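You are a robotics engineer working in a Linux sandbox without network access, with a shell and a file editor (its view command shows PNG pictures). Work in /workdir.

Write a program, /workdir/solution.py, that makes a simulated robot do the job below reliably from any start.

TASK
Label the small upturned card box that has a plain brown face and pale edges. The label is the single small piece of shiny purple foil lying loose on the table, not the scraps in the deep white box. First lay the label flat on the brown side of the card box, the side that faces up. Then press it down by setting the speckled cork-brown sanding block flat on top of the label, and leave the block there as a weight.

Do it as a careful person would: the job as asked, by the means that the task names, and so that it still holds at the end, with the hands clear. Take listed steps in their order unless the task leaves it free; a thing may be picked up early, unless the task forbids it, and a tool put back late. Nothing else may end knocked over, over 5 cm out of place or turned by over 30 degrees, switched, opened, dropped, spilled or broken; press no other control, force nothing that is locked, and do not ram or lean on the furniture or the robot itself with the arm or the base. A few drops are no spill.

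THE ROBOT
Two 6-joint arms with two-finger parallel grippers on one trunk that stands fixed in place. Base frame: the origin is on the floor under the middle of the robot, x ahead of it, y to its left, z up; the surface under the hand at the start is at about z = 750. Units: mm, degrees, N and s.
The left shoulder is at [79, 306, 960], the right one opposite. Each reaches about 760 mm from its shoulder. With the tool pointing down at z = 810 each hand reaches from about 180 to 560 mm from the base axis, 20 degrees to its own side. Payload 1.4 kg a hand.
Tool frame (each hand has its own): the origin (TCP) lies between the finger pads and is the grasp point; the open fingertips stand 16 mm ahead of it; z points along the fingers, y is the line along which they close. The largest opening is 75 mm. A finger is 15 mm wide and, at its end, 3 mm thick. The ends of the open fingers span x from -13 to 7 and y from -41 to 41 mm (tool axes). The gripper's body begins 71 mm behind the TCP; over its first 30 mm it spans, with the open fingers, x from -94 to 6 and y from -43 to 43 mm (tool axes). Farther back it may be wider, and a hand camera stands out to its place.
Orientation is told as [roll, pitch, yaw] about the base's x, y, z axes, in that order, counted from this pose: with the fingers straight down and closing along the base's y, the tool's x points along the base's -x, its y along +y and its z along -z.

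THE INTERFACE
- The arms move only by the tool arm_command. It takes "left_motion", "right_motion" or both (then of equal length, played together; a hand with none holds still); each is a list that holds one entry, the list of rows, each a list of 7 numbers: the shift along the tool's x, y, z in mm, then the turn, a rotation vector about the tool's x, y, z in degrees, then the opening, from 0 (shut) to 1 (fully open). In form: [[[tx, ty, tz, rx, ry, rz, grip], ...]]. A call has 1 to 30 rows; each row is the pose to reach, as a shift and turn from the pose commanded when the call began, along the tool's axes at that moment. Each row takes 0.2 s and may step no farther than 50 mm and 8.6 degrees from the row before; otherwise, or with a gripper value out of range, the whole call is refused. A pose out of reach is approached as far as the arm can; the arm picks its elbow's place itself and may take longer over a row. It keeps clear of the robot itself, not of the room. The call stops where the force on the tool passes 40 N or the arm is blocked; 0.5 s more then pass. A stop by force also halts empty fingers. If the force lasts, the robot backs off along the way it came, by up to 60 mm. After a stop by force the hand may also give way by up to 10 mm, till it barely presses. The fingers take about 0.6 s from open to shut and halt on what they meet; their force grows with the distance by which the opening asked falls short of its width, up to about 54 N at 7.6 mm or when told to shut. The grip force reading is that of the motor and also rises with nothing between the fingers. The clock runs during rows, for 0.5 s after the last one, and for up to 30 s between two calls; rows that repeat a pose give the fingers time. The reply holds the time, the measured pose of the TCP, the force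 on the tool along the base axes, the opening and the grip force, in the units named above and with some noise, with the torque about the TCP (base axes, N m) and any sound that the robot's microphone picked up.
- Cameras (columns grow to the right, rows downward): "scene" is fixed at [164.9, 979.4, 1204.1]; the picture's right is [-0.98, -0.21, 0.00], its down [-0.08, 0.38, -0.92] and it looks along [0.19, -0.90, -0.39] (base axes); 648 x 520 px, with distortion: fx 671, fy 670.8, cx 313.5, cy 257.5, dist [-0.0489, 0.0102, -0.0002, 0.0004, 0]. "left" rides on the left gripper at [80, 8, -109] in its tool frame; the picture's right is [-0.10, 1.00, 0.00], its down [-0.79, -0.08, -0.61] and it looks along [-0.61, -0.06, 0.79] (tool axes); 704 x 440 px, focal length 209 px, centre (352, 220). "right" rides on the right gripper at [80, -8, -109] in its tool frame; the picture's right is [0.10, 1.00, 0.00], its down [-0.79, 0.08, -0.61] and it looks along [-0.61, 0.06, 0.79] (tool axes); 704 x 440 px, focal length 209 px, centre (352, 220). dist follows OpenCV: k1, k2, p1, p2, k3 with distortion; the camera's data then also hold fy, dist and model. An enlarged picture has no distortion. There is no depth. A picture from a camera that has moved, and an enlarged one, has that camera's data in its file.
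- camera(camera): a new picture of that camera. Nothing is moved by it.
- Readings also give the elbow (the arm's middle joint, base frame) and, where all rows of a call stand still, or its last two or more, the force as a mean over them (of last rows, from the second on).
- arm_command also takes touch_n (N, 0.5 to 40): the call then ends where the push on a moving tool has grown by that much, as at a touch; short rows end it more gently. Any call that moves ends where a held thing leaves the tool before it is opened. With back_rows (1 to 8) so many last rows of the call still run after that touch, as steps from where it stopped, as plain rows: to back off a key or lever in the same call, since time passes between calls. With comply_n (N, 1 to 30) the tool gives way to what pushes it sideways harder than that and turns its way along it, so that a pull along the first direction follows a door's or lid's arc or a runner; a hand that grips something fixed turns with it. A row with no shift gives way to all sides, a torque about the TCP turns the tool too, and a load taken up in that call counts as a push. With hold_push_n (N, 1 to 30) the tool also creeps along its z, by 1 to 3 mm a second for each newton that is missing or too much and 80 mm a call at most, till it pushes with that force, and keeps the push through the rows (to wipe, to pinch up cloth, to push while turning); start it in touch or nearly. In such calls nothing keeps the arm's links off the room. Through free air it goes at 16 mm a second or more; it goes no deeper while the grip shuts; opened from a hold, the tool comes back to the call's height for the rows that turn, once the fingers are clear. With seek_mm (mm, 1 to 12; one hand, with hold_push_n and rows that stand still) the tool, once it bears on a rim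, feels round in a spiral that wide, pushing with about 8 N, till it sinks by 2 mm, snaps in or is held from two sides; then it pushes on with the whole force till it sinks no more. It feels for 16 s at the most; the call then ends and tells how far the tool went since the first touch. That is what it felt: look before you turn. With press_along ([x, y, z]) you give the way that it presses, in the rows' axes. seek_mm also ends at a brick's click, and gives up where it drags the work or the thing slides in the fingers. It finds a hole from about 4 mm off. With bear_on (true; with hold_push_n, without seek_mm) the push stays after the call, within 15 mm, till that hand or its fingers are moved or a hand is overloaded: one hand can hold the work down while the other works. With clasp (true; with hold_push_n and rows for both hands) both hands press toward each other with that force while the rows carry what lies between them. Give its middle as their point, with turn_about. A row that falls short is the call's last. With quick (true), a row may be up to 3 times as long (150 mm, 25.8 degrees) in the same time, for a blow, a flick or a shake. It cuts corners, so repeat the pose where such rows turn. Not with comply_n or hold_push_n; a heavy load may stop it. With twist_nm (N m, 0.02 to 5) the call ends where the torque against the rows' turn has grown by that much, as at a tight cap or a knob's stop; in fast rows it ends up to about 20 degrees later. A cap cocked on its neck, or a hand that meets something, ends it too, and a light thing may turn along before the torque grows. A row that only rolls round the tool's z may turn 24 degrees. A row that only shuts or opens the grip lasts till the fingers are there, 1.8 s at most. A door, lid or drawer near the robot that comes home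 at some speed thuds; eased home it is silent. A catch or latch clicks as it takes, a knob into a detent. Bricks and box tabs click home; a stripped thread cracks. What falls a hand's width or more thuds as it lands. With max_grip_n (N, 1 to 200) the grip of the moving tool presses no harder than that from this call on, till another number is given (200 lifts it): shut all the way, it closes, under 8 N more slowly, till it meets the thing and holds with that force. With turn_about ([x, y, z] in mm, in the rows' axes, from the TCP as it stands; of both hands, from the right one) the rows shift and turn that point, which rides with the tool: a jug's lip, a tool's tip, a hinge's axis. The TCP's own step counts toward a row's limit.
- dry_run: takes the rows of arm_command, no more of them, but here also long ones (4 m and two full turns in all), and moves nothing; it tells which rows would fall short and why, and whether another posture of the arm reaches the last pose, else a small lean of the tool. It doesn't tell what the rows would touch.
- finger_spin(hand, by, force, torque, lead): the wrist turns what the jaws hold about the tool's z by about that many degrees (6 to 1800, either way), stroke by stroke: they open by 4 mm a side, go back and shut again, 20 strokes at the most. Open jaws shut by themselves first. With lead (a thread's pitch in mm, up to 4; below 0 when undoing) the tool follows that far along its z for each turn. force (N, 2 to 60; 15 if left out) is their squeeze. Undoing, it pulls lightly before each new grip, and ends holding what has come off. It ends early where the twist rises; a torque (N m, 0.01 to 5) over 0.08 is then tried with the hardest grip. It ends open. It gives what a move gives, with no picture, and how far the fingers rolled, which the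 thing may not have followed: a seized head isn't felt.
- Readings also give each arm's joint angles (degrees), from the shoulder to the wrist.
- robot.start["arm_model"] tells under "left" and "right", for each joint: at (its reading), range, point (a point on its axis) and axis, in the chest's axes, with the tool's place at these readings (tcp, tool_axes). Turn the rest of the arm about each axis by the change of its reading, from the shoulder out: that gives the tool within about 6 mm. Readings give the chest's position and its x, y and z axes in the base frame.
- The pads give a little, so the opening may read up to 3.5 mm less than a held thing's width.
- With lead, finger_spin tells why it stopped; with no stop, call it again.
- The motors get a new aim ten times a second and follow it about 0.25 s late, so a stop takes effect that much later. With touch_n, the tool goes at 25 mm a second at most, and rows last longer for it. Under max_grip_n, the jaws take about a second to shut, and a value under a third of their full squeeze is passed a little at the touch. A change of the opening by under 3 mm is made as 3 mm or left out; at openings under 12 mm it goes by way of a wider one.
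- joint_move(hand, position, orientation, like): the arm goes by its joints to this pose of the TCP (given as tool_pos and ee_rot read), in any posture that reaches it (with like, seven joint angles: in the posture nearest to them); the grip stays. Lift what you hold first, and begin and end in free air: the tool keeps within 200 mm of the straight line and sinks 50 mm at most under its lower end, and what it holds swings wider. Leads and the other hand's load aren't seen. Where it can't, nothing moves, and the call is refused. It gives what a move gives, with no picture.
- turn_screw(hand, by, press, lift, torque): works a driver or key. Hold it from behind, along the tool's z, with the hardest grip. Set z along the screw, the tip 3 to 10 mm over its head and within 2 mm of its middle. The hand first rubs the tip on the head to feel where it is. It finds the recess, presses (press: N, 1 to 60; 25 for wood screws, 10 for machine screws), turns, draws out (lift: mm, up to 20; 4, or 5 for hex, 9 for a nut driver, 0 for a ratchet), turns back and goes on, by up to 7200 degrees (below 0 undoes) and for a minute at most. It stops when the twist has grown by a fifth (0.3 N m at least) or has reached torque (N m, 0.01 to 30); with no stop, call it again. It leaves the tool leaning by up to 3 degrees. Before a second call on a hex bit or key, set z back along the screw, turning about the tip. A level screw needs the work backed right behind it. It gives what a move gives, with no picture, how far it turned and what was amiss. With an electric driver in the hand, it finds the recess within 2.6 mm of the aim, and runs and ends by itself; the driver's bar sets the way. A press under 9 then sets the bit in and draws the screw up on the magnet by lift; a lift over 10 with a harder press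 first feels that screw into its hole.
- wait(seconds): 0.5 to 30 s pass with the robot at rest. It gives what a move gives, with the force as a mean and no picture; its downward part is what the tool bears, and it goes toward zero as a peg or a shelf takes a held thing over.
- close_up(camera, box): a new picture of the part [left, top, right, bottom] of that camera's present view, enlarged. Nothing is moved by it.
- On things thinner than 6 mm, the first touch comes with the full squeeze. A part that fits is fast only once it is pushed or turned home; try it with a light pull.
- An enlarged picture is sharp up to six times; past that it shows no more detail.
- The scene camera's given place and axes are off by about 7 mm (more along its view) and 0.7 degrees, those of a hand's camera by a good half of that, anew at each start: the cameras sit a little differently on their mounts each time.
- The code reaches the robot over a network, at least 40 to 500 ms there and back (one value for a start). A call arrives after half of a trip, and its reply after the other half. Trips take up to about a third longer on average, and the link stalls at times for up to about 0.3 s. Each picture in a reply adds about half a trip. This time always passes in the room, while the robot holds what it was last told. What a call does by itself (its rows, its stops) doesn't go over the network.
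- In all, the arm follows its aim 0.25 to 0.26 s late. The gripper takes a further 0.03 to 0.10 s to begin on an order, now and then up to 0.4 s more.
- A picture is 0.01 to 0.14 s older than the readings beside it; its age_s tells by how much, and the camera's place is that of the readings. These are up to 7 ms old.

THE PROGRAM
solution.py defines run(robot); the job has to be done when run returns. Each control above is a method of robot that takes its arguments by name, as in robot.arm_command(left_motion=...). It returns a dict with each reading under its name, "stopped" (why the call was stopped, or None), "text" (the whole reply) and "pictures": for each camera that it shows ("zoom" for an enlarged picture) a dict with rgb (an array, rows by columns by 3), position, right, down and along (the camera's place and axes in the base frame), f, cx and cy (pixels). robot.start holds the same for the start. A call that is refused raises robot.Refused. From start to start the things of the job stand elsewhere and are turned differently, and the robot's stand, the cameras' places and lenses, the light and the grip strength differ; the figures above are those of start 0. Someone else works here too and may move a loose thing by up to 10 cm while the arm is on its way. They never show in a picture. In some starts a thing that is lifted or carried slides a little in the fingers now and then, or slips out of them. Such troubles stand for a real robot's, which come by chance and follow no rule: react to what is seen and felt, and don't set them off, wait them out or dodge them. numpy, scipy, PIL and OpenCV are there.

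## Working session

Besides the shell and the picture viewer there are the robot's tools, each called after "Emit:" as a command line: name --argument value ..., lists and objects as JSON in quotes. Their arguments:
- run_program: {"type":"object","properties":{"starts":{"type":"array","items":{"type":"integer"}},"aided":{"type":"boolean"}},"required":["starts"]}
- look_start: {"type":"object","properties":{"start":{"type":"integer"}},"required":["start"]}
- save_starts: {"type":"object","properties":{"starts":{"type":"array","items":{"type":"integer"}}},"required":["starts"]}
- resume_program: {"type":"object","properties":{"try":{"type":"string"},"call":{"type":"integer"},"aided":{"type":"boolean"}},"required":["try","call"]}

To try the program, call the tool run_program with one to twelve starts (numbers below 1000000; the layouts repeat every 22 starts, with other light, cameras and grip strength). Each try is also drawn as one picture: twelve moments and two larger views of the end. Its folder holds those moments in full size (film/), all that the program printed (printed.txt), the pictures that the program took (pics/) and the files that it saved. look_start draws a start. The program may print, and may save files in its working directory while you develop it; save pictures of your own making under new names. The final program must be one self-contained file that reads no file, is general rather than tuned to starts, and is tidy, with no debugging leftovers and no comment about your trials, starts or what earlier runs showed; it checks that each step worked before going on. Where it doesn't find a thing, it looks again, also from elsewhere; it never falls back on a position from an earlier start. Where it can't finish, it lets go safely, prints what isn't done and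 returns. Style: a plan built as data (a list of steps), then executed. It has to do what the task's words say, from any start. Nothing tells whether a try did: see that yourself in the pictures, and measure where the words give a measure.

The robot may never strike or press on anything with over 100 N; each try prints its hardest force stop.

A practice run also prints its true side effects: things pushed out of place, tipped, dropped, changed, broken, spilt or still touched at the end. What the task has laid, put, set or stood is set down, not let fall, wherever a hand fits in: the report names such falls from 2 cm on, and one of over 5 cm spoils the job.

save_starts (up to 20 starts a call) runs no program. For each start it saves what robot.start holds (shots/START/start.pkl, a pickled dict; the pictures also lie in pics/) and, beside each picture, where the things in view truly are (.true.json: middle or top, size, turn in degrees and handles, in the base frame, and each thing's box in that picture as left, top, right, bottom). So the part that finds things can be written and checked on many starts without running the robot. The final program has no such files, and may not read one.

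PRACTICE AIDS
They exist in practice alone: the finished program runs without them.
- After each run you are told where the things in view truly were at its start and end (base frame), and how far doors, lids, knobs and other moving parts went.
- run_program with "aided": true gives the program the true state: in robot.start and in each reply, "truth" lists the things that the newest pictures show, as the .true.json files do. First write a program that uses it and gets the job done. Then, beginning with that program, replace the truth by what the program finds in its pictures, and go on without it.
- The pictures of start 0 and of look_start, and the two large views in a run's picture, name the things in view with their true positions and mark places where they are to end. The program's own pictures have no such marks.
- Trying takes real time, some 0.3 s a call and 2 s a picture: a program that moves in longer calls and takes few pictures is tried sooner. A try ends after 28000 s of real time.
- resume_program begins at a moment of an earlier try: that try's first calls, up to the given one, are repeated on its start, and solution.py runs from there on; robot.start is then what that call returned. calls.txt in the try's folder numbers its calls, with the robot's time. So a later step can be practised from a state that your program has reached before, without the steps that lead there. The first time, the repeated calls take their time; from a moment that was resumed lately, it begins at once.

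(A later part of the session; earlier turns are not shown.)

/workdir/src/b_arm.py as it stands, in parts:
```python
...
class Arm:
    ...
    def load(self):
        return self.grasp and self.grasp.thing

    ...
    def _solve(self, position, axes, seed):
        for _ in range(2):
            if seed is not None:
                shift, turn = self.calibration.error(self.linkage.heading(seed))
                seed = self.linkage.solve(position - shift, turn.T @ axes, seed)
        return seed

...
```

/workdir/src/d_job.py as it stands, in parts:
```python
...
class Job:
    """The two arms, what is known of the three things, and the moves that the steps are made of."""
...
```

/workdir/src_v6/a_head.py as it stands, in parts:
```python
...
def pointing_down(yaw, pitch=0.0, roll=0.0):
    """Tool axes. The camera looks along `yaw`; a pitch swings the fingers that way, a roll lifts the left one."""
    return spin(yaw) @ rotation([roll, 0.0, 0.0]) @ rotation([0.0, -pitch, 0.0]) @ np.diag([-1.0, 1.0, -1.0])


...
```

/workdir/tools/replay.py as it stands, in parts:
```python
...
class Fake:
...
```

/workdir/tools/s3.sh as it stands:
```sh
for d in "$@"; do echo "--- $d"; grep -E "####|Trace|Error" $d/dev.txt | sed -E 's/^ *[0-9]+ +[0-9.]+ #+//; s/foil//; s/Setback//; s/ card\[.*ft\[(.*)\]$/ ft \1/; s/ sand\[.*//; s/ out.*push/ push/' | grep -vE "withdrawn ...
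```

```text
take the hand clear: the left arm cannot get near [ 356.  277.  975.]
Not done: take the hands clear

start 81: the program ran to its end; ended at 369 s after 205 calls; force stops 0; side effects: none; picture: runs/052_start81/film.png
truly, at the start (base frame, mm): offcut of foil middle [375.0, 155.0, 754.0], its own corners [[333.0, 161.0, 761.0], [356.0, 119.0, 754.0], [417.0, 150.0, 756.0], [392.0, 191.0, 760.0]], 100% lying open; upturned card box middle [423.0, 387.0, 784.0], turned -43.0 degrees; sanding block middle [447.0, -29.0, 765.0], turned 63.0 degrees; free end of the tape middle [333.0, -228.0, 828.0], slid to 0.0 (shut 0.0, open 45.0); tape roll middle [417.0, -226.0, 808.0], turned to 0.0 degrees (shut 0.0, open 360.0); red tape dispenser middle [405.0, -226.0, 798.0], turned -89.0 degrees; wooden pot middle [490.0, 138.0, 758.0], turned -50.0 degrees; swivel lid middle [548.0, 293.0, 780.0], turned to 128.7 degrees (shut 0.0, open 135.0); wooden pot middle [548.0, 228.0, 761.0], turned -80.0 degrees; wooden box middle [550.0, 205.0, 763.0], turned -86.0 degrees; wooden box middle [369.0, 580.0, 846.0], turned 159.0 degrees; small patterned box middle [382.0, -297.0, 758.0], turned -92.0 degrees; swivel lid middle [373.0, 596.0, 851.0], turned to -0.0 degrees (shut 0.0, open 135.0); wooden pot lid middle [607.0, -38.0, 782.0], turned -108.0 degrees; wooden pot middle [599.0, -34.0, 762.0], turned 8.0 degrees; wooden pot middle [605.0, -59.0, 779.0], turned -115.0 degrees
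truly, at the end (base frame, mm): upturned card box middle [424.0, 389.0, 784.0], turned -43.0 degrees; sanding block middle [429.0, 386.0, 834.0], turned 34.0 degrees; free end of the tape middle [333.0, -228.0, 828.0], slid to 0.0 (shut 0.0, open 45.0); red gift box lid middle [386.0, -416.0, 783.0], turned -93.0 degrees; tape roll middle [417.0, -226.0, 808.0], turned to 0.0 degrees (shut 0.0, open 360.0); small patterned box middle [382.0, -297.0, 758.0], turned -92.0 degrees; red tape dispenser middle [405.0, -226.0, 798.0], turned -89.0 degrees; wooden box middle [369.0, 580.0, 846.0], turned 159.0 degrees; swivel lid middle [373.0, 596.0, 851.0], turned to -0.0 degrees (shut 0.0, open 135.0); swivel lid middle [306.0, 612.0, 810.0], turned to -0.0 degrees (shut 0.0, open 135.0); wooden box middle [307.0, 628.0, 809.0], turned 169.0 degrees; swivel lid middle [308.0, 646.0, 809.0], turned to 0.0 degrees (shut 0.0, open 135.0); swivel lid middle [548.0, 293.0, 780.0], turned to 128.7 degrees (shut 0.0, open 135.0); wooden box middle [410.0, 627.0, 823.0], turned -70.0 degrees; wooden box middle [309.0, 662.0, 809.0], turned 173.0 degrees; swivel lid middle [340.0, 671.0, 827.0], turned to -0.0 degrees (shut 0.0, open 135.0)
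truly, parts that move: free end of the tape slides from 0 (shut) to 45 (open) mm: 0 at the start, 0 to 0 on the way, 0 at the end; tape roll turns from 0 (shut) to 360 (open) degrees: 0 at the start, 0 to 0 on the way, 0 at the end; swivel lid turns from 0 (shut) to 135 (open) degrees: 128.7 at the start, 128.7 to 128.7 on the way, 128.7 at the end; swivel lid turns from 0 (shut) to 135 (open) degrees: -0 at the start, -0 to -0 on the way, -0 at the end; swivel lid turns from 0 (shut) to 135 (open) degrees: 128.7 at the start, 128.7 to 128.7 on the way, 128.7 at the end; swivel lid turns from 0 (shut) to 135 (open) degrees: -0 at the start, -0 to -0 on the way, -0 at the end; swivel lid turns from 0 (shut) to 135 (open) degrees: 0 at the start, 0 to 0 on the way, 0 at the end; swivel lid turns from 0 (shut) to 135 (open) degrees: -0 at the start, -0 to -0 on the way, -0 at the end
Done: the label lies on the box, under the sanding block.

start 82: the program ran to its end; ended at 0 s after 0 calls; force stops 0; side effects: none; picture: runs/052_start82/film.png
truly, at the start (base frame, mm): offcut of foil middle [375.0, 55.0, 754.0], its own corners [[333.0, 61.0, 761.0], [356.0, 19.0, 754.0], [417.0, 50.0, 756.0], [392.0, 91.0, 760.0]], 100% lying open; upturned card box middle [416.0, 275.0, 784.0], turned -45.0 degrees; sanding block middle [457.0, -143.0, 765.0], turned 174.0 degrees; wooden pot middle [490.0, 38.0, 758.0], turned -50.0 degrees; swivel lid middle [547.0, 193.0, 780.0], turned to 128.7 degrees (shut 0.0, open 135.0); free end of the tape middle [333.0, -328.0, 828.0], slid to 0.0 (shut 0.0, open 45.0); wooden pot middle [548.0, 128.0, 761.0], turned -80.0 degrees; wooden box middle [550.0, 105.0, 763.0], turned -86.0 degrees; wooden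 box middle [369.0, 480.0, 846.0], turned 159.0 degrees; tape roll middle [417.0, -326.0, 808.0], turned to 0.0 degrees (shut 0.0, open 360.0); swivel lid middle [373.0, 496.0, 851.0], turned to -0.0 degrees (shut 0.0, open 135.0); red tape dispenser middle [405.0, -326.0, 798.0], turned -89.0 degrees; swivel lid middle [306.0, 512.0, 810.0], turned to -0.0 degrees (shut 0.0, open 135.0); wooden pot lid middle [607.0, -138.0, 782.0], turned -108.0 degrees; wooden box middle [307.0, 528.0, 809.0], turned 169.0 degrees; wooden pot middle [605.0, -159.0, 779.0], turned -115.0 degrees
truly, at the end (base frame, mm): offcut of foil middle [375.0, 55.0, 754.0], its own corners [[333.0, 61.0, 761.0], [356.0, 19.0, 754.0], [417.0, 50.0, 756.0], [392.0, 91.0, 760.0]], 100% lying open; upturned card box middle [416.0, 275.0, 784.0], turned -45.0 degrees; sanding block middle [457.0, -143.0, 765.0], turned 174.0 degrees; wooden pot middle [490.0, 38.0, 758.0], turned -50.0 degrees; swivel lid middle [547.0, 193.0, 780.0], turned to 128.7 degrees (shut 0.0, open 135.0); free end of the tape middle [333.0, -328.0, 828.0], slid to 0.0 (shut 0.0, open 45.0); wooden pot middle [548.0, 128.0, 761.0], turned -80.0 degrees; wooden box middle [550.0, 105.0, 763.0], turned -86.0 degrees; wooden box middle [369.0, 480.0, 846.0], turned 159.0 degrees; tape roll middle [417.0, -326.0, 808.0], turned to 0.0 degrees (shut 0.0, open 360.0); swivel lid middle [373.0, 496.0, 851.0], turned to -0.0 degrees (shut 0.0, open 135.0); red tape dispenser middle [405.0, -326.0, 798.0], turned -89.0 degrees; swivel lid middle [306.0, 512.0, 810.0], turned to -0.0 degrees (shut 0.0, open 135.0); wooden pot lid middle [607.0, -138.0, 782.0], turned -108.0 degrees; wooden box middle [307.0, 528.0, 809.0], turned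 169.0 degrees; wooden pot middle [605.0, -159.0, 779.0], turned -115.0 degrees
truly, parts that move: swivel lid turns from 0 (shut) to 135 (open) degrees: 128.7 at the start, 128.7 to 128.7 on the way, 128.7 at the end; free end of the tape slides from 0 (shut) to 45 (open) mm: 0 at the start, 0 to 0 on the way, 0 at the end; tape roll turns from 0 (shut) to 360 (open) degrees: 0 at the start, 0 to 0 on the way, 0 at the end; swivel lid turns from 0 (shut) to 135 (open) degrees: -0 at the start, -0 to -0 on the way, -0 at the end; swivel lid turns from 0 (shut) to 135 (open) degrees: -0 at the start, -0 to -0 on the way, -0 at the end
find the card box: the right arm cannot get near [267. -54. 975.]
pick up the label: the right arm cannot get near [267. -54. 975.]
pick up the label: the right arm cannot get near [267. -54. 975.]
pick up the label: the right arm cannot get near [267. -54. 975.]
pick up the label: the right arm cannot get near [267. -54. 975.]
pick up the label: the right arm cannot get near [267. -54. 975.]
pick up the label: the right arm cannot get near [267. -54. 975.]
pick up the label: the right arm cannot get near [267. -54. 975.]
pick up the label: the right arm cannot get near [267. -54. 975.]
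pick up the label: the right arm cannot get near [267. -54. 975.]
pick up the label: the right arm cannot get near [267. -54. 975.]
pick up the label: the right arm cannot get near [267. -54. 975.]
pick up the label: the right arm cannot get near [267. -54. 975.]
take the hand clear: the left arm cannot get near [ 292.  159.  975.]
take the hand clear: the right arm cannot get near [267. -54. 975.]
Not done: pick up the label; lay the label on the box; smooth the label out; bring the block within reach; pick up the block; set the block on the label; take the hands clear

start 83: the program ran to its end; ended at 117 s after 67 calls; force stops 0; side effects: none; picture: runs/052_start83/film.png
truly, at the start (base frame, mm): offcut of foil middle [275.0, 55.0, 754.0], its own corners [[233.0, 61.0, 761.0], [256.0, 19.0, 754.0], [317.0, 50.0, 756.0], [292.0, 91.0, 760.0]], 100% lying open; upturned card box middle [328.0, 301.0, 784.0], turned -58.0 degrees; sanding block middle [276.0, -132.0, 765.0], turned -101.0 degrees; swivel lid middle [447.0, 193.0, 780.0], turned to 128.7 degrees (shut 0.0, open 135.0); wooden box middle [269.0, 480.0, 846.0], turned 159.0 degrees; swivel lid middle [273.0, 496.0, 851.0], turned to -0.0 degrees (shut 0.0, open 135.0); swivel lid middle [397.0, 506.0, 866.0], turned to -0.0 degrees (shut 0.0, open 135.0); wooden box middle [397.0, 506.0, 849.0], turned -157.0 degrees; wooden pot middle [448.0, 128.0, 761.0], turned -80.0 degrees; wooden pot middle [390.0, 38.0, 758.0], turned -50.0 degrees; wooden box middle [450.0, 105.0, 763.0], turned -86.0 degrees; swivel lid middle [488.0, 482.0, 833.0], turned to 0.0 degrees (shut 0.0, open 135.0); wooden box middle [310.0, 527.0, 823.0], turned -70.0 degrees; wooden box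 middle [488.0, 482.0, 816.0], turned 178.0 degrees; swivel lid middle [394.0, 503.0, 785.0], turned to 0.0 degrees (shut 0.0, open 135.0); swivel lid middle [386.0, 540.0, 833.0], turned to -0.0 degrees (shut 0.0, open 135.0)
truly, at the end (base frame, mm): upturned card box middle [328.0, 301.0, 784.0], turned -58.0 degrees; sanding block middle [334.0, 292.0, 834.0], turned 43.0 degrees; free end of the tape middle [233.0, -328.0, 828.0], slid to 0.0 (shut 0.0, open 45.0); tape roll middle [317.0, -326.0, 808.0], turned to 0.0 degrees (shut 0.0, open 360.0); wooden box middle [269.0, 480.0, 846.0], turned 159.0 degrees; swivel lid middle [273.0, 496.0, 851.0], turned to -0.0 degrees (shut 0.0, open 135.0); red tape dispenser middle [305.0, -326.0, 798.0], turned -89.0 degrees; ball of spoilt foil middle [449.0, -406.0, 910.0], turned 98.0 degrees; small patterned box middle [282.0, -397.0, 758.0], turned -92.0 degrees; offcut of foil middle [461.0, -466.0, 933.0], its own corners [[422.0, -427.0, 920.0], [449.0, -521.0, 932.0], [502.0, -505.0, 946.0], [476.0, -413.0, 927.0]], 100% lying open; swivel lid middle [397.0, 506.0, 866.0], turned to -0.0 degrees (shut 0.0, open 135.0); swivel lid middle [206.0, 512.0, 810.0], turned to -0.0 degrees (shut 0.0, open 135.0); wooden box middle [310.0, 527.0, 823.0], turned -70.0 degrees; ball of spoilt foil middle [498.0, -393.0, 910.0], turned 51.0 degrees; wooden box middle [397.0, 506.0, 849.0], turned -157.0 degrees; wooden box middle [207.0, 528.0, 809.0], turned 169.0 degrees
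truly, parts that move: swivel lid turns from 0 (shut) to 135 (open) degrees: 128.7 at the start, 128.7 to 128.7 on the way, 128.7 at the end; swivel lid turns from 0 (shut) to 135 (open) degrees: -0 at the start, -0 to -0 on the way, -0 at the end; swivel lid turns from 0 (shut) to 135 (open) degrees: -0 at the start, -0 to -0 on the way, -0 at the end; swivel lid turns from 0 (shut) to 135 (open) degrees: 0 at the start, 0 to 0 on the way, 0 at the end; swivel lid turns from 0 (shut) to 135 (open) degrees: 0 at the start, 0 to 0 on the way, 0 at the end; swivel lid turns from 0 (shut) to 135 (open) degrees: -0 at the start, -0 to -0 on the way, -0 at the end; free end of the tape slides from 0 (shut) to 45 (open) mm: 0 at the start, 0 to 0 on the way, 0 at the end; tape roll turns from 0 (shut) to 360 (open) degrees: 0 at the start, 0 to 0 on the way, 0 at the end
Done: the label lies on the box, under the sanding block.

start 84: the program ran to its end; ended at 140 s after 66 calls; force stops 0; side effects: none; picture: runs/052_start84/film.png
truly, at the start (base frame, mm): offcut of foil middle [325.0, 205.0, 754.0], its own corners [[283.0, 211.0, 761.0], [306.0, 169.0, 754.0], [367.0, 200.0, 756.0], [342.0, 241.0, 760.0]], 100% lying open; upturned card box middle [379.0, 444.0, 784.0], turned -35.0 degrees; sanding block middle [382.0, 64.0, 765.0], turned 40.0 degrees; free end of the tape middle [283.0, -178.0, 828.0], slid to 0.0 (shut 0.0, open 45.0); wooden box middle [319.0, 630.0, 846.0], turned 159.0 degrees; swivel lid middle [323.0, 646.0, 851.0], turned to -0.0 degrees (shut 0.0, open 135.0); swivel lid middle [498.0, 343.0, 780.0], turned to 128.7 degrees (shut 0.0, open 135.0); tape roll middle [367.0, -176.0, 808.0], turned to 0.0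 degrees (shut 0.0, open 360.0); red tape dispenser middle [355.0, -176.0, 798.0], turned -89.0 degrees; swivel lid middle [447.0, 656.0, 866.0], turned to -0.0 degrees (shut 0.0, open 135.0); wooden pot middle [498.0, 278.0, 761.0], turned -80.0 degrees; swivel lid middle [256.0, 662.0, 810.0], turned to -0.0 degrees (shut 0.0, open 135.0); wooden box middle [447.0, 656.0, 849.0], turned -157.0 degrees; wooden box middle [360.0, 677.0, 823.0], turned -70.0 degrees; wooden pot middle [440.0, 188.0, 758.0], turned -50.0 degrees; wooden box middle [500.0, 255.0, 763.0], turned -86.0 degrees
truly, at the end (base frame, mm): upturned card box middle [379.0, 444.0, 784.0], turned -35.0 degrees; sanding block middle [383.0, 442.0, 834.0], turned -117.0 degrees; red gift box lid middle [336.0, -366.0, 783.0], turned -93.0 degrees; free end of the tape middle [283.0, -178.0, 828.0], slid to 0.0 (shut 0.0, open 45.0); small patterned box middle [332.0, -247.0, 758.0], turned -92.0 degrees; offcut of foil middle [511.0, -316.0, 933.0], its own corners [[472.0, -277.0, 920.0], [499.0, -371.0, 932.0], [552.0, -355.0, 946.0], [526.0, -263.0, 927.0]], 100% lying open; tape roll middle [367.0, -176.0, 808.0], turned to 0.0 degrees (shut 0.0, open 360.0); ball of spoilt foil middle [499.0, -256.0, 910.0], turned 98.0 degrees; red tape dispenser middle [355.0, -176.0, 798.0], turned -89.0 degrees; ball of spoilt foil middle [548.0, -243.0, 910.0], turned 51.0 degrees; swivel lid middle [498.0, 343.0, 780.0], turned to 128.7 degrees (shut 0.0, open 135.0); wooden box middle [319.0, 630.0, 846.0], turned 159.0 degrees; lattice lid middle [365.0, -568.0, 784.0], turned to -0.0 degrees (shut 0.0, open 100.0); wooden pot middle [440.0, 188.0, 758.0], turned -50.0 degrees; wooden pot middle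 [498.0, 278.0, 761.0], turned -80.0 degrees; swivel lid middle [323.0, 646.0, 851.0], turned to -0.0 degrees (shut 0.0, open 135.0)
truly, parts that move: free end of the tape slides from 0 (shut) to 45 (open) mm: 0 at the start, 0 to 0 on the way, 0 at the end; swivel lid turns from 0 (shut) to 135 (open) degrees: -0 at the start, -0 to -0 on the way, -0 at the end; swivel lid turns from 0 (shut) to 135 (open) degrees: 128.7 at the start, 128.7 to 128.7 on the way, 128.7 at the end; tape roll turns from 0 (shut) to 360 (open) degrees: 0 at the start, 0 to 0 on the way, 0 at the end; swivel lid turns from 0 (shut) to 135 (open) degrees: -0 at the start, -0 to -0 on the way, -0 at the end; swivel lid turns from 0 (shut) to 135 (open) degrees: -0 at the start, -0 to -0 on the way, -0 at the end; swivel lid turns from 0 (shut) to 135 (open) degrees: 0 at the start, 0 to 0 on the way, 0 at the end; swivel lid turns from 0 (shut) to 135 (open) degrees: -0 at the start, -0 to -0 on the way, -0 at the end
Done: the label lies on the box, under the sanding block.

start 85: the program ran to its end; ended at 0 s after 0 calls; force stops 0; side effects: none; picture: runs/052_start85/film.png
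truly, at the start (base frame, mm): offcut of foil middle [375.0, 155.0, 754.0], its own corners [[333.0, 161.0, 761.0], [356.0, 119.0, 754.0], [417.0, 150.0, 756.0], [392.0, 191.0, 760.0]], 100% lying open; upturned card box middle [401.0, 424.0, 784.0], turned 161.0 degrees; sanding block middle [327.0, -25.0, 765.0], turned 159.0 degrees; wooden box middle [369.0, 580.0, 846.0], turned 159.0 degrees; swivel lid middle [373.0, 596.0, 851.0], turned to -0.0 degrees (shut 0.0, open 135.0); swivel lid middle [306.0, 612.0, 810.0], turned to -0.0 degrees (shut 0.0, open 135.0); wooden box middle [410.0, 627.0, 823.0], turned -70.0 degrees; wooden box middle [307.0, 628.0, 809.0], turned 169.0 degrees; swivel lid middle [497.0, 606.0, 866.0], turned to -0.0 degrees (shut 0.0, open 135.0); swivel lid middle [547.0, 293.0, 780.0], turned to 128.7 degrees (shut 0.0, open 135.0); wooden box middle [497.0, 606.0, 849.0], turned -157.0 degrees; swivel lid middle [308.0, 646.0, 809.0], turned to 0.0 degrees (shut 0.0, open 135.0); swivel lid middle [340.0, 671.0, 827.0], turned to -0.0 degrees (shut 0.0, open 135.0); swivel lid middle [493.0, 603.0, 785.0], turned to 0.0 degrees (shut 0.0, open 135.0); wooden box middle [309.0, 662.0, 809.0], turned 173.0 degrees; wooden pot middle [490.0, 138.0, 758.0], turned -50.0 degrees
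truly, at the end (base frame, mm): offcut of foil middle [375.0, 155.0, 754.0], its own corners [[333.0, 161.0, 761.0], [356.0, 119.0, 754.0], [417.0, 150.0, 756.0], [392.0, 191.0, 760.0]], 100% lying open; upturned card box middle [401.0, 424.0, 784.0], turned 161.0 degrees; sanding block middle [327.0, -25.0, 765.0], turned 159.0 degrees; wooden box middle [369.0, 580.0, 846.0], turned 159.0 degrees; swivel lid middle [373.0, 596.0, 851.0], turned to -0.0 degrees (shut 0.0, open 135.0); swivel lid middle [306.0, 612.0, 810.0], turned to -0.0 degrees (shut 0.0, open 135.0); wooden box middle [410.0, 627.0, 823.0], turned -70.0 degrees; wooden box middle [307.0, 628.0, 809.0], turned 169.0 degrees; swivel lid middle [497.0, 606.0, 866.0], turned to -0.0 degrees (shut 0.0, open 135.0); swivel lid middle [547.0, 293.0, 780.0], turned to 128.7 degrees (shut 0.0, open 135.0); wooden box middle [497.0, 606.0, 849.0], turned -157.0 degrees; swivel lid middle [308.0, 646.0, 809.0], turned to 0.0 degrees (shut 0.0, open 135.0); swivel lid middle [340.0, 671.0, 827.0], turned to -0.0 degrees (shut 0.0, open 135.0); swivel lid middle [493.0, 603.0, 785.0], turned to 0.0 degrees (shut 0.0, open 135.0); wooden box middle [309.0, 662.0, 809.0], turned 173.0 degrees; wooden pot middle [490.0, 138.0, 758.0], turned -50.0 degrees
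truly, parts that move: swivel lid turns from 0 (shut) to 135 (open) degrees: -0 at the start, -0 to -0 on the way, -0 at the end; swivel lid turns from 0 (shut) to 135 (open) degrees: -0 at the start, -0 to -0 on the way, -0 at the end; swivel lid turns from 0 (shut) to 135 (open) degrees: -0 at the start, -0 to -0 on the way, -0 at the end; swivel lid turns from 0 (shut) to 135 (open) degrees: 128.7 at the start, 128.7 to 128.7 on the way, 128.7 at the end; swivel lid turns from 0 (shut) to 135 (open) degrees: 0 at the start, 0 to 0 on the way, 0 at the end; swivel lid turns from 0 (shut) to 135 (open) degrees: -0 at the start, -0 to -0 on the way, -0 at the end; swivel lid turns from 0 (shut) to 135 (open) degrees: 0 at the start, 0 to 0 on the way, 0 at the end
find the card box: the right arm cannot get near [ 270.   38.  975.]
pick up the label: the right arm cannot get near [ 270.   38.  975.]
pick up the label: the right arm cannot get near [ 270.   38.  975.]
pick up the label: the right arm cannot get near [ 270.   38.  975.]
pick up the label: the right arm cannot get near [ 270.   38.  975.]
pick up the label: the right arm cannot get near [ 270.   38.  975.]
pick up the label: the right arm cannot get near [ 270.   38.  975.]
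pick up the label: the right arm cannot get near [ 270.   38.  975.]
pick up the label: the right arm cannot get near [ 270.   38.  975.]
pick up the label: the right arm cannot get near [ 270.   38.  975.]
pick up the label: the right arm cannot get near [ 270.   38.  975.]
pick up the label: the right arm cannot get near [ 270.   38.  975.]
pick up the label: the right arm cannot get near [ 270.   38.  975.]
take the hand clear: the left arm cannot get near [ 344.  391.  975.]
take the hand clear: the right arm cannot get near [ 270.   38.  975.]
Not done: pick up the label; lay the label on the box; smooth the label out; bring the block within reach; pick up the block; set the block on the label; take the hands clear

start 86: the program ran to its end; ended at 124 s after 67 calls; force stops 0; side effects: none; picture: runs/052_start86/film.png
truly, at the start (base frame, mm): offcut of foil middle [325.0, 305.0, 754.0], its own corners [[283.0, 311.0, 761.0], [306.0, 269.0, 754.0], [367.0, 300.0, 756.0], [342.0, 341.0, 760.0]], 100% lying open; upturned card box middle [306.0, 496.0, 784.0], turned 125.0 degrees; sanding block middle [352.0, 165.0, 765.0], turned -14.0 degrees; free end of the tape middle [283.0, -78.0, 828.0], slid to 0.0 (shut 0.0, open 45.0); tape roll middle [367.0, -76.0, 808.0], turned to 0.0 degrees (shut 0.0, open 360.0); red tape dispenser middle [355.0, -76.0, 798.0], turned -89.0 degrees; wooden pot middle [440.0, 288.0, 758.0], turned -50.0 degrees; small patterned box middle [332.0, -147.0, 758.0], turned -92.0 degrees; wooden box middle [500.0, 355.0, 763.0], turned -86.0 degrees; wooden pot middle [498.0, 378.0, 761.0], turned -80.0 degrees; swivel lid middle [498.0, 443.0, 780.0], turned to 128.7 degrees (shut 0.0, open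 135.0); ball of spoilt foil middle [499.0, -156.0, 910.0], turned 98.0 degrees; wooden pot middle [553.0, 23.0, 780.0], turned -95.0 degrees; wooden pot lid middle [553.0, 58.0, 774.0], turned -87.0 degrees; wooden pot middle [555.0, 91.0, 779.0], turned -115.0 degrees; wooden pot middle [547.0, 45.0, 762.0], turned -142.0 degrees
truly, at the end (base frame, mm): upturned card box middle [306.0, 496.0, 784.0], turned 125.0 degrees; sanding block middle [320.0, 490.0, 834.0], turned 43.0 degrees; red gift box lid middle [336.0, -266.0, 783.0], turned -93.0 degrees; lattice lid middle [365.0, -468.0, 784.0], turned to -0.0 degrees (shut 0.0, open 100.0); ball of spoilt foil middle [497.0, -245.0, 911.0], turned -74.0 degrees; ball of spoilt foil middle [516.0, -293.0, 910.0], turned 67.0 degrees; offcut of foil middle [512.0, -216.0, 933.0], its own corners [[472.0, -177.0, 920.0], [499.0, -271.0, 932.0], [552.0, -255.0, 946.0], [526.0, -163.0, 927.0]], 100% lying open; lattice incense box middle [365.0, -468.0, 765.0], turned -5.0 degrees; free end of the tape middle [283.0, -78.0, 828.0], slid to 0.0 (shut 0.0, open 45.0); wooden pot middle [440.0, 288.0, 758.0], turned -50.0 degrees; small patterned box middle [332.0, -147.0, 758.0], turned -92.0 degrees; ball of spoilt foil middle [499.0, -156.0, 910.0], turned 98.0 degrees; ball of spoilt foil middle [549.0, -252.0, 910.0], turned -27.0 degrees; tape roll middle [367.0, -76.0, 808.0], turned to 0.0 degrees (shut 0.0, open 360.0); wooden box middle [500.0, 355.0, 763.0], turned -86.0 degrees; wooden pot middle [498.0, 378.0, 761.0], turned -80.0 degrees
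truly, parts that move: free end of the tape slides from 0 (shut) to 45 (open) mm: 0 at the start, 0 to 0 on the way, 0 at the end; tape roll turns from 0 (shut) to 360 (open) degrees: 0 at the start, 0 to 0 on the way, 0 at the end; swivel lid turns from 0 (shut) to 135 (open) degrees: 128.7 at the start, 128.7 to 128.7 on the way, 128.7 at the end; lattice lid turns from 0 (shut) to 100 (open) degrees: -0 at the start, -0 to -0 on the way, -0 at the end; swivel lid turns from 0 (shut) to 135 (open) degrees: 128.7 at the start, 128.7 to 128.7 on the way, 128.7 at the end; swivel lid turns from 0 (shut) to 135 (open) degrees: -0 at the start, -0 to -0 on the way, -0 at the end; swivel lid turns from 0 (shut) to 135 (open) degrees: -0 at the start, -0 to -0 on the way, -0 at the end; swivel lid turns from 0 (shut) to 135 (open) degrees: -0 at the start, -0 to -0 on the way, -0 at the end
Done: the label lies on the box, under the sanding block.

start 87: the program ran to its end; ended at 155 s after 80 calls; force stops 0; side effects: none; picture: runs/052_start87/film.png
truly, at the start (base frame, mm): offcut of foil middle [375.0, 155.0, 754.0], its own corners [[333.0, 161.0, 761.0], [356.0, 119.0, 754.0], [417.0, 150.0, 756.0], [392.0, 191.0, 760.0]], 100% lying open; upturned card box middle [429.0, 419.0, 784.0], turned 81.0 degrees; sanding block middle [446.0, 11.0, 765.0], turned 165.0 degrees; free end of the tape middle [333.0, -228.0, 828.0], slid to 0.0 (shut 0.0, open 45.0); wooden box middle [369.0, 580.0, 846.0], turned 159.0 degrees; swivel lid middle [373.0, 596.0, 851.0], turned to -0.0 degrees (shut 0.0, open 135.0); tape roll middle [417.0, -226.0, 808.0], turned to 0.0 degrees (shut 0.0, open 360.0); swivel lid middle [548.0, 293.0, 780.0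], turned to 128.7 degrees (shut 0.0, open 135.0); wooden pot middle [490.0, 138.0, 758.0], turned -50.0 degrees; red tape dispenser middle [405.0, -226.0, 798.0], turned -89.0 degrees; swivel lid middle [306.0, 612.0, 810.0], turned to -0.0 degrees (shut 0.0, open 135.0); wooden box middle [307.0, 628.0, 809.0], turned 169.0 degrees; wooden pot middle [548.0, 228.0, 761.0], turned -80.0 degrees; wooden box middle [550.0, 205.0, 763.0], turned -86.0 degrees; wooden box middle [410.0, 627.0, 823.0], turned -70.0 degrees; swivel lid middle [308.0, 646.0, 809.0], turned to 0.0 degrees (shut 0.0, open 135.0)
truly, at the end (base frame, mm): upturned card box middle [429.0, 418.0, 784.0], turned 81.0 degrees; sanding block middle [432.0, 409.0, 834.0], turned 180.0 degrees; free end of the tape middle [333.0, -228.0, 828.0], slid to 0.0 (shut 0.0, open 45.0); red gift box lid middle [386.0, -416.0, 783.0], turned -93.0 degrees; tape roll middle [417.0, -226.0, 808.0], turned to 0.0 degrees (shut 0.0, open 360.0); small patterned box middle [382.0, -297.0, 758.0], turned -92.0 degrees; red tape dispenser middle [405.0, -226.0, 798.0], turned -89.0 degrees; wooden box middle [369.0, 580.0, 846.0], turned 159.0 degrees; ball of spoilt foil middle [547.0, -395.0, 911.0], turned -74.0 degrees; offcut of foil middle [561.0, -366.0, 933.0], its own corners [[522.0, -327.0, 920.0], [549.0, -421.0, 932.0], [602.0, -405.0, 946.0], [576.0, -313.0, 927.0]], 100% lying open; swivel lid middle [373.0, 596.0, 851.0], turned to -0.0 degrees (shut 0.0, open 135.0); ball of spoilt foil middle [599.0, -402.0, 910.0], turned -27.0 degrees; swivel lid middle [548.0, 293.0, 780.0], turned to 128.7 degrees (shut 0.0, open 135.0); offcut of foil middle [603.0, -435.0, 932.0], its own corners [[553.0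, -419.0, 933.0], [569.0, -471.0, 938.0], [653.0, -449.0, 938.0], [637.0, -398.0, 932.0]], 100% lying open; wooden box middle [410.0, 627.0, 823.0], turned -70.0 degrees; swivel lid middle [497.0, 606.0, 866.0], turned to -0.0 degrees (shut 0.0, open 135.0)
truly, parts that move: free end of the tape slides from 0 (shut) to 45 (open) mm: 0 at the start, 0 to 0 on the way, 0 at the end; swivel lid turns from 0 (shut) to 135 (open) degrees: -0 at the start, -0 to -0 on the way, -0 at the end; tape roll turns from 0 (shut) to 360 (open) degrees: 0 at the start, 0 to 0 on the way, 0 at the end; swivel lid turns from 0 (shut) to 135 (open) degrees: 128.7 at the start, 128.7 to 128.7 on the way, 128.7 at the end; swivel lid turns from 0 (shut) to 135 (open) degrees: -0 at the start, -0 to -0 on the way, -0 at the end; swivel lid turns from 0 (shut) to 135 (open) degrees: 0 at the start, 0 to 0 on the way, 0 at the end; swivel lid turns from 0 (shut) to 135 (open) degrees: -0 at the start, -0 to -0 on the way, -0 at the end; swivel lid turns from 0 (shut) to 135 (open) degrees: 0 at the start, 0 to 0 on the way, 0 at the end
pick up the block: the sanding block has gone from under the hand
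Done: the label lies on the box, under the sanding block.
```

```bash
cd /workdir && cat > /tmp/wr.py <<'E'
exec(open('/workdir/tools/replay.py').read())
import glob
for s in range(22):
    st=pickle.load(open(f'/workdir/shots/{s}/start.pkl','rb')); print(s, st['chest position'], end=' | ')
print()
for s in (0,16,19):
    st=pickle.load(open(f'/workdir/shots/{s}/start.pkl','rb')); job=Job(Fake(st)); a=job.left
    print(s, st['chest position'], a.linkage.foot, st['arm_model']['left']['range'])
    for z in (990,975,950,920,890,864,820,750):
        row=[]
        for r in range(140,600,40):
            j=a._solve(np.array([a.linkage.foot[0]+r,a.linkage.foot[1],z],float),pointing_down(0,0),a.linkage.home)
            row.append('   --  ' if j is None else '%3.0f/%3.0f'%(j[2],j[3]))
        print(z,' '.join(row))
E
python3 /tmp/wr.py; sh tools/s3.sh runs/052_start74 runs/052_start81
```

```text
0 [-0.0, -0.0, 960.1] | 1 [-0.0, -0.0, 959.9] | 2 [0.0, -0.2, 960.2] | 3 [-0.1, -0.1, 960.1] | 4 [-0.1, 0.1, 960.0] | 5 [0.0, -0.1, 960.1] | 6 [0.1, -0.1, 959.9] | 7 [-0.0, -0.1, 960.0] | 8 [0.2, 0.0, 959.9] | 9 [0.0, -0.1, 959.8] | 10 [-0.1, 0.1, 960.0] | 11 [0.0, -0.0, 960.0] | 12 [0.1, 0.0, 960.1] | 13 [-0.1, -0.1, 960.1] | 14 [-0.1, 0.0, 960.1] | 15 [-0.0, 0.2, 960.0] | 16 [0.0, -0.0, 960.0] | 17 [-0.1, -0.0, 960.0] | 18 [-0.1, 0.1, 960.1] | 19 [0.1, 0.0, 960.0] | 20 [0.0, 0.1, 959.8] | 21 [0.1, 0.0, 960.1] | 
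0 [-0.0, -0.0, 960.1] [  60.  300.] [[-148.0, 173.0], [-88.0, 118.0], [0.0, 0.0], [2.0, 175.0], [-88.0, 88.0], [2.0, 178.0], [-118.0, 118.0]]
990 114/ 85 108/ 83 100/ 82  90/ 83  79/ 85  64/ 89  43/ 97    --      --      --      --      --  
975 118/ 82 111/ 80 103/ 79  94/ 79  83/ 82  69/ 86  50/ 93    --      --      --      --      --  
950 124/ 76 117/ 74 109/ 73  99/ 74  88/ 76  75/ 80  58/ 86  27/ 99    --      --      --      --  
920 130/ 69 123/ 67 114/ 66 105/ 67  94/ 69  82/ 73  66/ 78  43/ 88    --      --      --      --  
890 136/ 61 128/ 60 120/ 59 110/ 60  99/ 63  87/ 67  72/ 72  52/ 80    --      --      --      --  
864 140/ 55 132/ 53 124/ 53 114/ 55 103/ 57  91/ 61  77/ 67  58/ 74    --      --      --      --  
820 147/ 42 138/ 41 129/ 42 119/ 45 108/ 48  96/ 52  82/ 58  65/ 66  38/ 78    --      --      --  
750 154/ 18 144/ 21 135/ 25 124/ 29 113/ 34 101/ 40  87/ 46  71/ 54  48/ 66    --      --      --  
16 [0.0, -0.0, 960.0] [  60.  300.] [[-148.0, 173.0], [-88.0, 118.0], [0.0, 0.0], [2.0, 175.0], [-88.0, 88.0], [2.0, 178.0], [-118.0, 118.0]]
990 113/ 86 106/ 85  97/ 85  87/ 86  75/ 89  59/ 94  32/105    --      --      --      --      --  
975 116/ 83 109/ 81 101/ 81  91/ 82  79/ 85  64/ 90  41/ 99    --      --      --      --      --  
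950 122/ 77 115/ 76 106/ 76  96/ 77  85/ 79  71/ 84  51/ 91    --      --      --      --      --  
920 128/ 70 121/ 69 112/ 69 102/ 70  91/ 73  77/ 77  60/ 84  30/ 97    --      --      --      --  
890 134/ 63 126/ 62 117/ 62 107/ 64  96/ 66  83/ 71  67/ 77  43/ 87    --      --      --      --  
864 138/ 56 130/ 55 121/ 56 111/ 58  99/ 61  87/ 65  71/ 72  50/ 81    --      --      --      --  
820 144/ 43 136/ 44 126/ 45 116/ 48 104/ 52  92/ 57  77/ 63  58/ 72    --      --      --      --  
750 151/ 21 141/ 25 131/ 29 120/ 33 109/ 39  96/ 45  82/ 52  64/ 61  34/ 75    --      --      --  
19 [0.1, 0.0, 960.0] [  60.1  300. ] [[-148.0, 173.0], [-88.0, 118.0], [0.0, 0.0], [2.0, 175.0], [-88.0, 88.0], [2.0, 178.0], [-118.0, 118.0]]
990 115/ 85 108/ 83 100/ 82  90/ 83  79/ 85  64/ 90  43/ 98    --      --      --      --      --  
975 118/ 81 111/ 79 103/ 79  94/ 79  82/ 82  69/ 86  49/ 93    --      --      --      --      --  
950 124/ 76 117/ 74 109/ 73  99/ 74  88/ 76  75/ 80  58/ 86  25/101    --      --      --      --  
920 130/ 68 123/ 67 114/ 66 105/ 67  94/ 69  81/ 73  66/ 79  42/ 89    --      --      --      --  
890 136/ 61 128/ 59 120/ 59 110/ 60  99/ 63  87/ 67  72/ 72  51/ 81    --      --      --      --  
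864 140/ 54 132/ 53 124/ 53 114/ 55 103/ 57  90/ 61  76/ 67  57/ 75    --      --      --      --  
820 147/ 41 138/ 41 129/ 42 119/ 45 108/ 48  96/ 53  81/ 59  64/ 67  36/ 80    --      --      --  
750 153/ 18 144/ 21 134/ 25 123/ 30 112/ 35 100/ 40  86/ 47  69/ 55  46/ 67    --      --      --  
--- runs/052_start74
 DOWN c1 [ 21.3  24.9] h8 push5 F5 p0 rel-50
 SHUT w0.0 [414, 201, 753] L66/65 W48/48 y27 z[0, 4, 4, 9] o1.00
!!!!! pick up the label ('the fingertips slid over the label') [424, 207, 753] L65/66 W48/47 y28 z[0
 DOWN c1 [ 18.5  24.1] h9 push5 F7 p0 rel-47
 SHUT w1.4 [422, 208, 754] L40/43 W49/42 y28 z[0, 5, 14, 6] o0.70
 LETGO [442, 333, 823] L47/50 W48/41 y83 z[0, 6, 13, 10] o0.76
 DOWN c2 [ 16.   20.9] h13 push14 F11 p0 rel-11
 lay  [439, 330, 823] L50/55 W48/41 y87 z[0, 6, 8, 4] o0.80 
 DOWN c2 [ 10.   27.7] h1 push4 F2 p0 rel-16
 DOWN c2 [ 10.9  25.4] h1 push14 F9 p0 rel-16
 DOWN c3 [-20.3  21.1] h3 push4 F4 p0 rel-18
 DOWN c3 [-20.1  21.4] h3 push14 F9 p0 rel-18
 DOWN c1 [ 14.1 -27.6] h0 push4 F2 p0 rel-19
 DOWN c2 [  9.3  30.5] h2 push14 F12 p0 rel-19
 DOWN c0 [-24.8  26.2] h3 push4 F6 p0 rel-19
 DOWN c3 [-17.7  25.3] h2 push4 F3 p0 rel-25
 DOWN c3 [-17.6  24.9] h2 push14 F12 p0 rel-25
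 END t250 [440, 341, 819] L59/64 W50/49 y76 z[0, 0, 0, 0] o0.97 ft 819.0, 849.0
--- runs/052_start81
 DOWN c3 [  0.1  12.7] h6 push5 F7 p0 rel6
 SHUT w1.3 [378, 168, 762] L31/44 W28/37 y7 z[35, 11, 12, 0] o0.72
 LETGO [424, 399, 829] L38/44 W29/35 y30 z[30, 7, 15, 0] o0.78
 DOWN c3 [-7.1 14.2] h2 push7 F7 p0 rel-15
 lay  [420, 395, 823] L47/43 W34/38 y29 z[16, 1, 9, 0] o0.85 
 DOWN c1 [ 3.8  8.5] h0 push4 F6 p0 rel-61
 DOWN c1 [  6.7  10.3] h0 push14 F9 p0 rel-62
 DOWN c3 [-2.8 13.4] h0 push4 F3 p0 rel-68
 DOWN c3 [-4.  13.3] h0 push14 F11 p0 rel-68
 DOWN c3 [-9.9 12.5] h0 push4 F5 p0 rel-68
 DOWN c1 [  5.3 -12.2] h0 push4 F7 p0 rel-64
 DOWN c1 [  5.6 -12.5] h0 push14 F11 p0 rel-65
 DOWN c3 [-3.5 14.4] h0 push4 F2 p0 rel-69
 DOWN c3 [ -4.  -15.2] h0 push14 F11 p0 rel-70
 DOWN c1 [  5.6 -13.3] h0 push4 F8 p0 rel-67
 DOWN c1 [  6.1 -14.3] h0 push14 F10 p0 rel-67
 DOWN c3 [-1.3 12.8] h0 push4 F7 p0 rel-73
 DOWN c3 [-1.9 12. ] h0 push14 F10 p0 rel-72
 DOWN c3 [-9.  13.9] h0 push4 F6 p0 rel-70
 RESYNC [445.2 -23.  866.4] [448.1 -35.5 871.8] ang0.8
 END t369 [425, 390, 819] L51/48 W41/40 y22 z[0, 0, 0, 0] o0.96 ft 819.0, 850.0
```

```bash
cd /workdir && sed -n 1,50p runs/052_start81/dev.txt | cut -c1-230
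```

```text
  0   0.0 r LOOK  card[-12.7  10.3   2.3] sand[ 12.3   1.5   1.4] labe[-1.4  3.1 -0.3] len66 o0.91 | b [-1.2 -1.   7. ] sd [ 0.4  0.4  2.7] tw0.0 m [ 1.  -3.3 -0.8] 1 
  0   0.0 l LOOK  card[-5.5  6.4  3.2] sand[ 37.2 -13.    4. ] labe[16.  -5.2  4. ] len68 o0.98 | b [-0.8 -0.2  5.7] sd [ 0.5  0.9  4. ] tw0.0 m [-0.6 -1.3 -2.1] 1 
  0   0.0 ===== find the card box
  1   2.1 r move [289.  -65.2 975. ] y0 p0 v36 err [ 0.8 -1.  -0.7] dy-0.0 F [-0.6  1.  -1.5] w75.0 
  2   5.5 r move [ 260. -330.  975.] y0 p0 v36 err [-1.6  0.3  1.1] dy0.2 F [ 2.7  0.5  1.4] w75.0 
  3   8.4 l move [ 441.7  399.8  889. ] y14 p0 v36 err [-0.8 -2.1  0.7] dy-0.4 F [-5.7 -2.5 -1.5] w75.0 
  4   8.4 l LOOK  card[ 3.1  1.2  3.5]  | b [-0.5 -0.3  1.4] sd [ 0.4  0.6  0.4] tw0.0 m [-0.6 -1.3 -2.1] 1 
  4   8.4 ===== pick up the label
  5  12.5 l move [ 413.7  139.5  864. ] y-25 p0 v36 err [-0.3 -1.1  1. ] dy-0.3 F [-4.3  2.1 -0.1] w75.0 
  6  12.5 l LOOK  labe[ -2.1 -10.9   4.9] len69 o0.99 | b [-0.5 -0.3  1.4] sd [ 0.4  0.6  0.4] tw0.0 m [-0.6 -1.3 -2.1] 1 
  7  14.9 l move [ 387.4  179.7  864. ] y-13 p0 v36 err [ 0.6  0.9 -1.2] dy0.1 F [ 4.4 -2.1  0.1] w75.0 
  8  17.0 l move [ 387.4  179.7  787. ] y-13 p0 v22 err [-1.3  0.1 -1.1] dy0.0 F [ 0.2 -0.6  2. ] w75.0 
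  9  17.0 l LOOK  labe[ 0.1 -6.3  3.5] len69 o0.98 | b [-0.5 -0.3  1.4] sd [ 0.4  0.6  0.4] tw0.0 m [-0.7 -1.3 -1.9] 2 
 10  19.0 l move [ 390.4  183.9  787. ] y-14 p0 v22 err [-1.9  0.3 -0.3] dy0.2 F [-6.7  1.6  1. ] w75.0 
 11  19.0 l LOOK  labe[ 0.1 -5.   4. ] len69 o0.98 | b [-0.5 -0.3  1.4] sd [ 0.4  0.6  0.4] tw0.0 m [-0.8 -1.3 -1.7] 3 
 12  21.2 l grip 26.0 w 25.9 F 0.7 [ 389.2  184.   786.9] foil[375, 155, 754] L66/68 W48/48 y27 z[7, 0, 2, 6] o1.00 sand[447.0, -29.0, 765.0] y63.0 ft[750.0, 780.0]
 13  22.9 l move [ 390.7  180.9  765. ] y-14 p0 v10 err [ 0.3 -0.2 -0.5] dy0.1 F [ 0.   0.8  1.4] w25.9 
 14  25.0 l move [ 390.7  180.9  746. ] y-14 p0 v5 err [-0.8 -1.2  5.9] dy0.1 F [ 0.2  0.   7.2] w25.9 
 14  25.0 #### DOWN c3 [  0.1  12.7] h6 out1 roll0.2 push5 F7 p0 rel6
 14  25.0    learn_height [-0.5 -0.3  0.5]
 15  32.1 l grip 0.0 w 1.3 F 6.3 [ 389.   177.4  750.7] foil[378, 168, 762] L31/44 W28/37 y7 z[35, 11, 12, 0] o0.72 sand[447.0, -29.0, 765.0] y63.0 ft[750.0, 780.0]
 15  32.1 #### SHUT w1.3 foil[378, 168, 762] L31/44 W28/37 y7 z[35, 11, 12, 0] o0.72
 16  34.2 l move [ 389.   177.4  770.7] y-14 p0 v5 err [-1.  -0.1 -0.6] dy0.0 F [ 1.  -0.7 -1.7] w1.3 foil[378, 164, 766] L41/42 W16/40 y19 z[33, 0, 8, 12] o0.69
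 17  37.3 l move [ 388.1  177.3  920. ] y-14 p0 v22 err [ 0.3  0.7 -0.2] dy-0.1 F [ 0.   0.8 -2.3] w1.3 foil[380, 168, 905] L47/41 W24/38 y20 z[28, 0, 14, 29] o0.52
 18  37.3 l LOOK  card[-0.9 -3.8 -0.3] sand[ 0.8 -8.9  3.2]  | b [ 0.1  1.   2.8] sd [ 0.3  0.4  1.4] tw-3.8 m [-0.8 -1.3 -1.7] 3 hold [ -7.6 -25.8] 1.0
 18  37.3 #### pick foil[380, 168, 905] L47/41 W24/38 y19 z[28, 0, 14, 29] o0.52 
 18  37.3 ===== lay the label on the box
 19  41.7 l move [ 447.1  383.9  920. ] y1 p0 v22 err [-0.1  0.8  0.9] dy-0.5 F [-6.1 -2.  -1.9] w1.2 foil[441, 366, 905] L48/40 W26/38 y34 z[25, 0, 17, 29] o0.55
 20  41.7 l LOOK  card[ 1.1  2.4 -0.4] sand[  1.2 -16.2   0.9]  | b [-1.1  1.2  3.3] sd [ 0.3  0.6  1.2] tw-4.4 m [-0.8 -1.3 -1.7] 3 hold [ -7.6 -25.8] 1.0
 21  44.2 l move [ 431.   415.3  905. ] y1 p0 v10 err [ 1.1  0.9 -1.3] dy-0.5 F [ 6.5  1.5  0.5] w1.2 foil[426, 396, 886] L49/40 W27/38 y35 z[25, 0, 18, 29] o0.51
 22  44.2 l LOOK  card[ 1.2  2.1 -0.8] sand[  3.2 -20.8   0. ]  | b [-1.6  1.1  1.9] sd [ 0.3  0.7  1.3] tw-4.4 m [-0.8 -1.3 -1.7] 3 hold [ -7.6 -25.8] 1.0
 23  46.1 l move [ 418.3  378.6  905. ] y1 p0 v22 err [-0.2  0.5 -0.1] dy-0.4 F [ 5.5  1.  -0.1] w1.2 foil[412, 362, 889] L48/41 W27/39 y34 z[24, 0, 18, 29] o0.48
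 24  49.8 l move [ 430.7  425.3  828. ] y1 p0 v10 err [ 0.8  0.5  0.1] dy-0.2 F [-2.7 -1.5  0.2] w1.2 foil[427, 401, 830] L35/40 W20/39 y36 z[31, 0, 8, 2] o0.71
 25  51.5 l move [ 430.7  425.3  815. ] y1 p0 v5 err [-0.2 -0.1  5.5] dy-0.1 F [-1.1 -1.   5.4] w1.2 foil[424, 403, 829] L36/44 W28/36 y30 z[31, 7, 15, 0] o0.76
 26  53.0 l grip 14.0 w 14.4 F 6.2 [ 430.5  427.   820.7] foil[424, 399, 829] L38/44 W29/35 y30 z[30, 7, 15, 0] o0.78 sand[447.0, -29.0, 765.0] y63.0 ft[750.0, 780.0]
 26  53.0 #### LETGO foil[424, 399, 829] L38/44 W29/35 y30 z[30, 7, 15, 0] o0.78
 27  54.7 l move [ 430.5  427.   842.7] y2 p0 v10 err [ 0.2 -0.6 -1.8] dy0.0 F [ 0.  -0.3 -1.3] w14.6 
 28  56.1 l move [ 431.2  408.4  840. ] y1 p0 v10 err [-0.1  1.5  2.3] dy-0.1 F [ 4.6  2.   0.3] w14.6 
 29  59.0 l move [ 431.2  408.4  812.3] y1 p0 v5 err [ 1.3  0.6  8.3] dy-0.2 F [ 4.8  2.4  7.2] w14.4 
 29  59.0 #### DOWN c3 [-7.1 14.2] h2 out1 roll0.2 push7 F7 p0 rel-15
 30  70.8 l grip 39.0 w 39.0 F 7.8 [ 432.   413.3  821.3] foil[421, 396, 822] L48/44 W35/39 y29 z[13, 0, 7, 0] o0.81 sand[447.0, -29.0, 765.0] y63.0 ft[750.0, 780.0]
 31  72.6 l move [ 432.   413.3  835.3] y2 p0 v5 err [ 1.8  1.4  1. ] dy0.0 F [-0.6 -0.8 -1.8] w39.1 
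 32  73.9 l move [ 433.8  414.7  864. ] y2 p0 v22 err [-1.3  0.1 -0.5] dy0.1 F [ 0.  -0.1 -2.1] w39.1 
 33  75.2 l grip 75.0 w 75.0 F -1.1 [ 432.5  415.6  864.3] foil[420, 395, 823] L47/43 W34/38 y29 z[16, 1, 9, 0] o0.85 sand[447.0, -29.0, 765.0] y63.0 ft[750.0, 780.0]
 33  75.2 ####   withdrawn foil[420, 395, 823] L47/43 W34/38 y29 z[16, 1, 9, 0] o0.85
 34  76.7 l move [ 448.4  395.3  895. ] y14 p0 v36 err [ 0.5  0.2  2.1] dy0.0 F [-11.2  -1.2  -1.4] w75.0 
 35  76.7 l LOOK  card[ 2.3 -1.8 -1. ] labe[ 3.  -3.3 15. ]^ len66 o0.70 | b [-1.1  0.9  1.6] sd [ 0.4  0.6  0.4] tw-4.4 m [-0.8 -1.3 -1.7] 3 
 35  76.7 #### lay  foil[420, 395, 823] L47/43 W34/38 y29 z[16, 1, 9, 0] o0.85 
 35  76.7 ===== smooth the label out
 36  78.9 l move [ 447.2  397.8  895. ] y14 p0 v36 err [ 0.7  0.4 -0.2] dy-0.1 F [ 4.3  0.5  0.4] w75.0 
```

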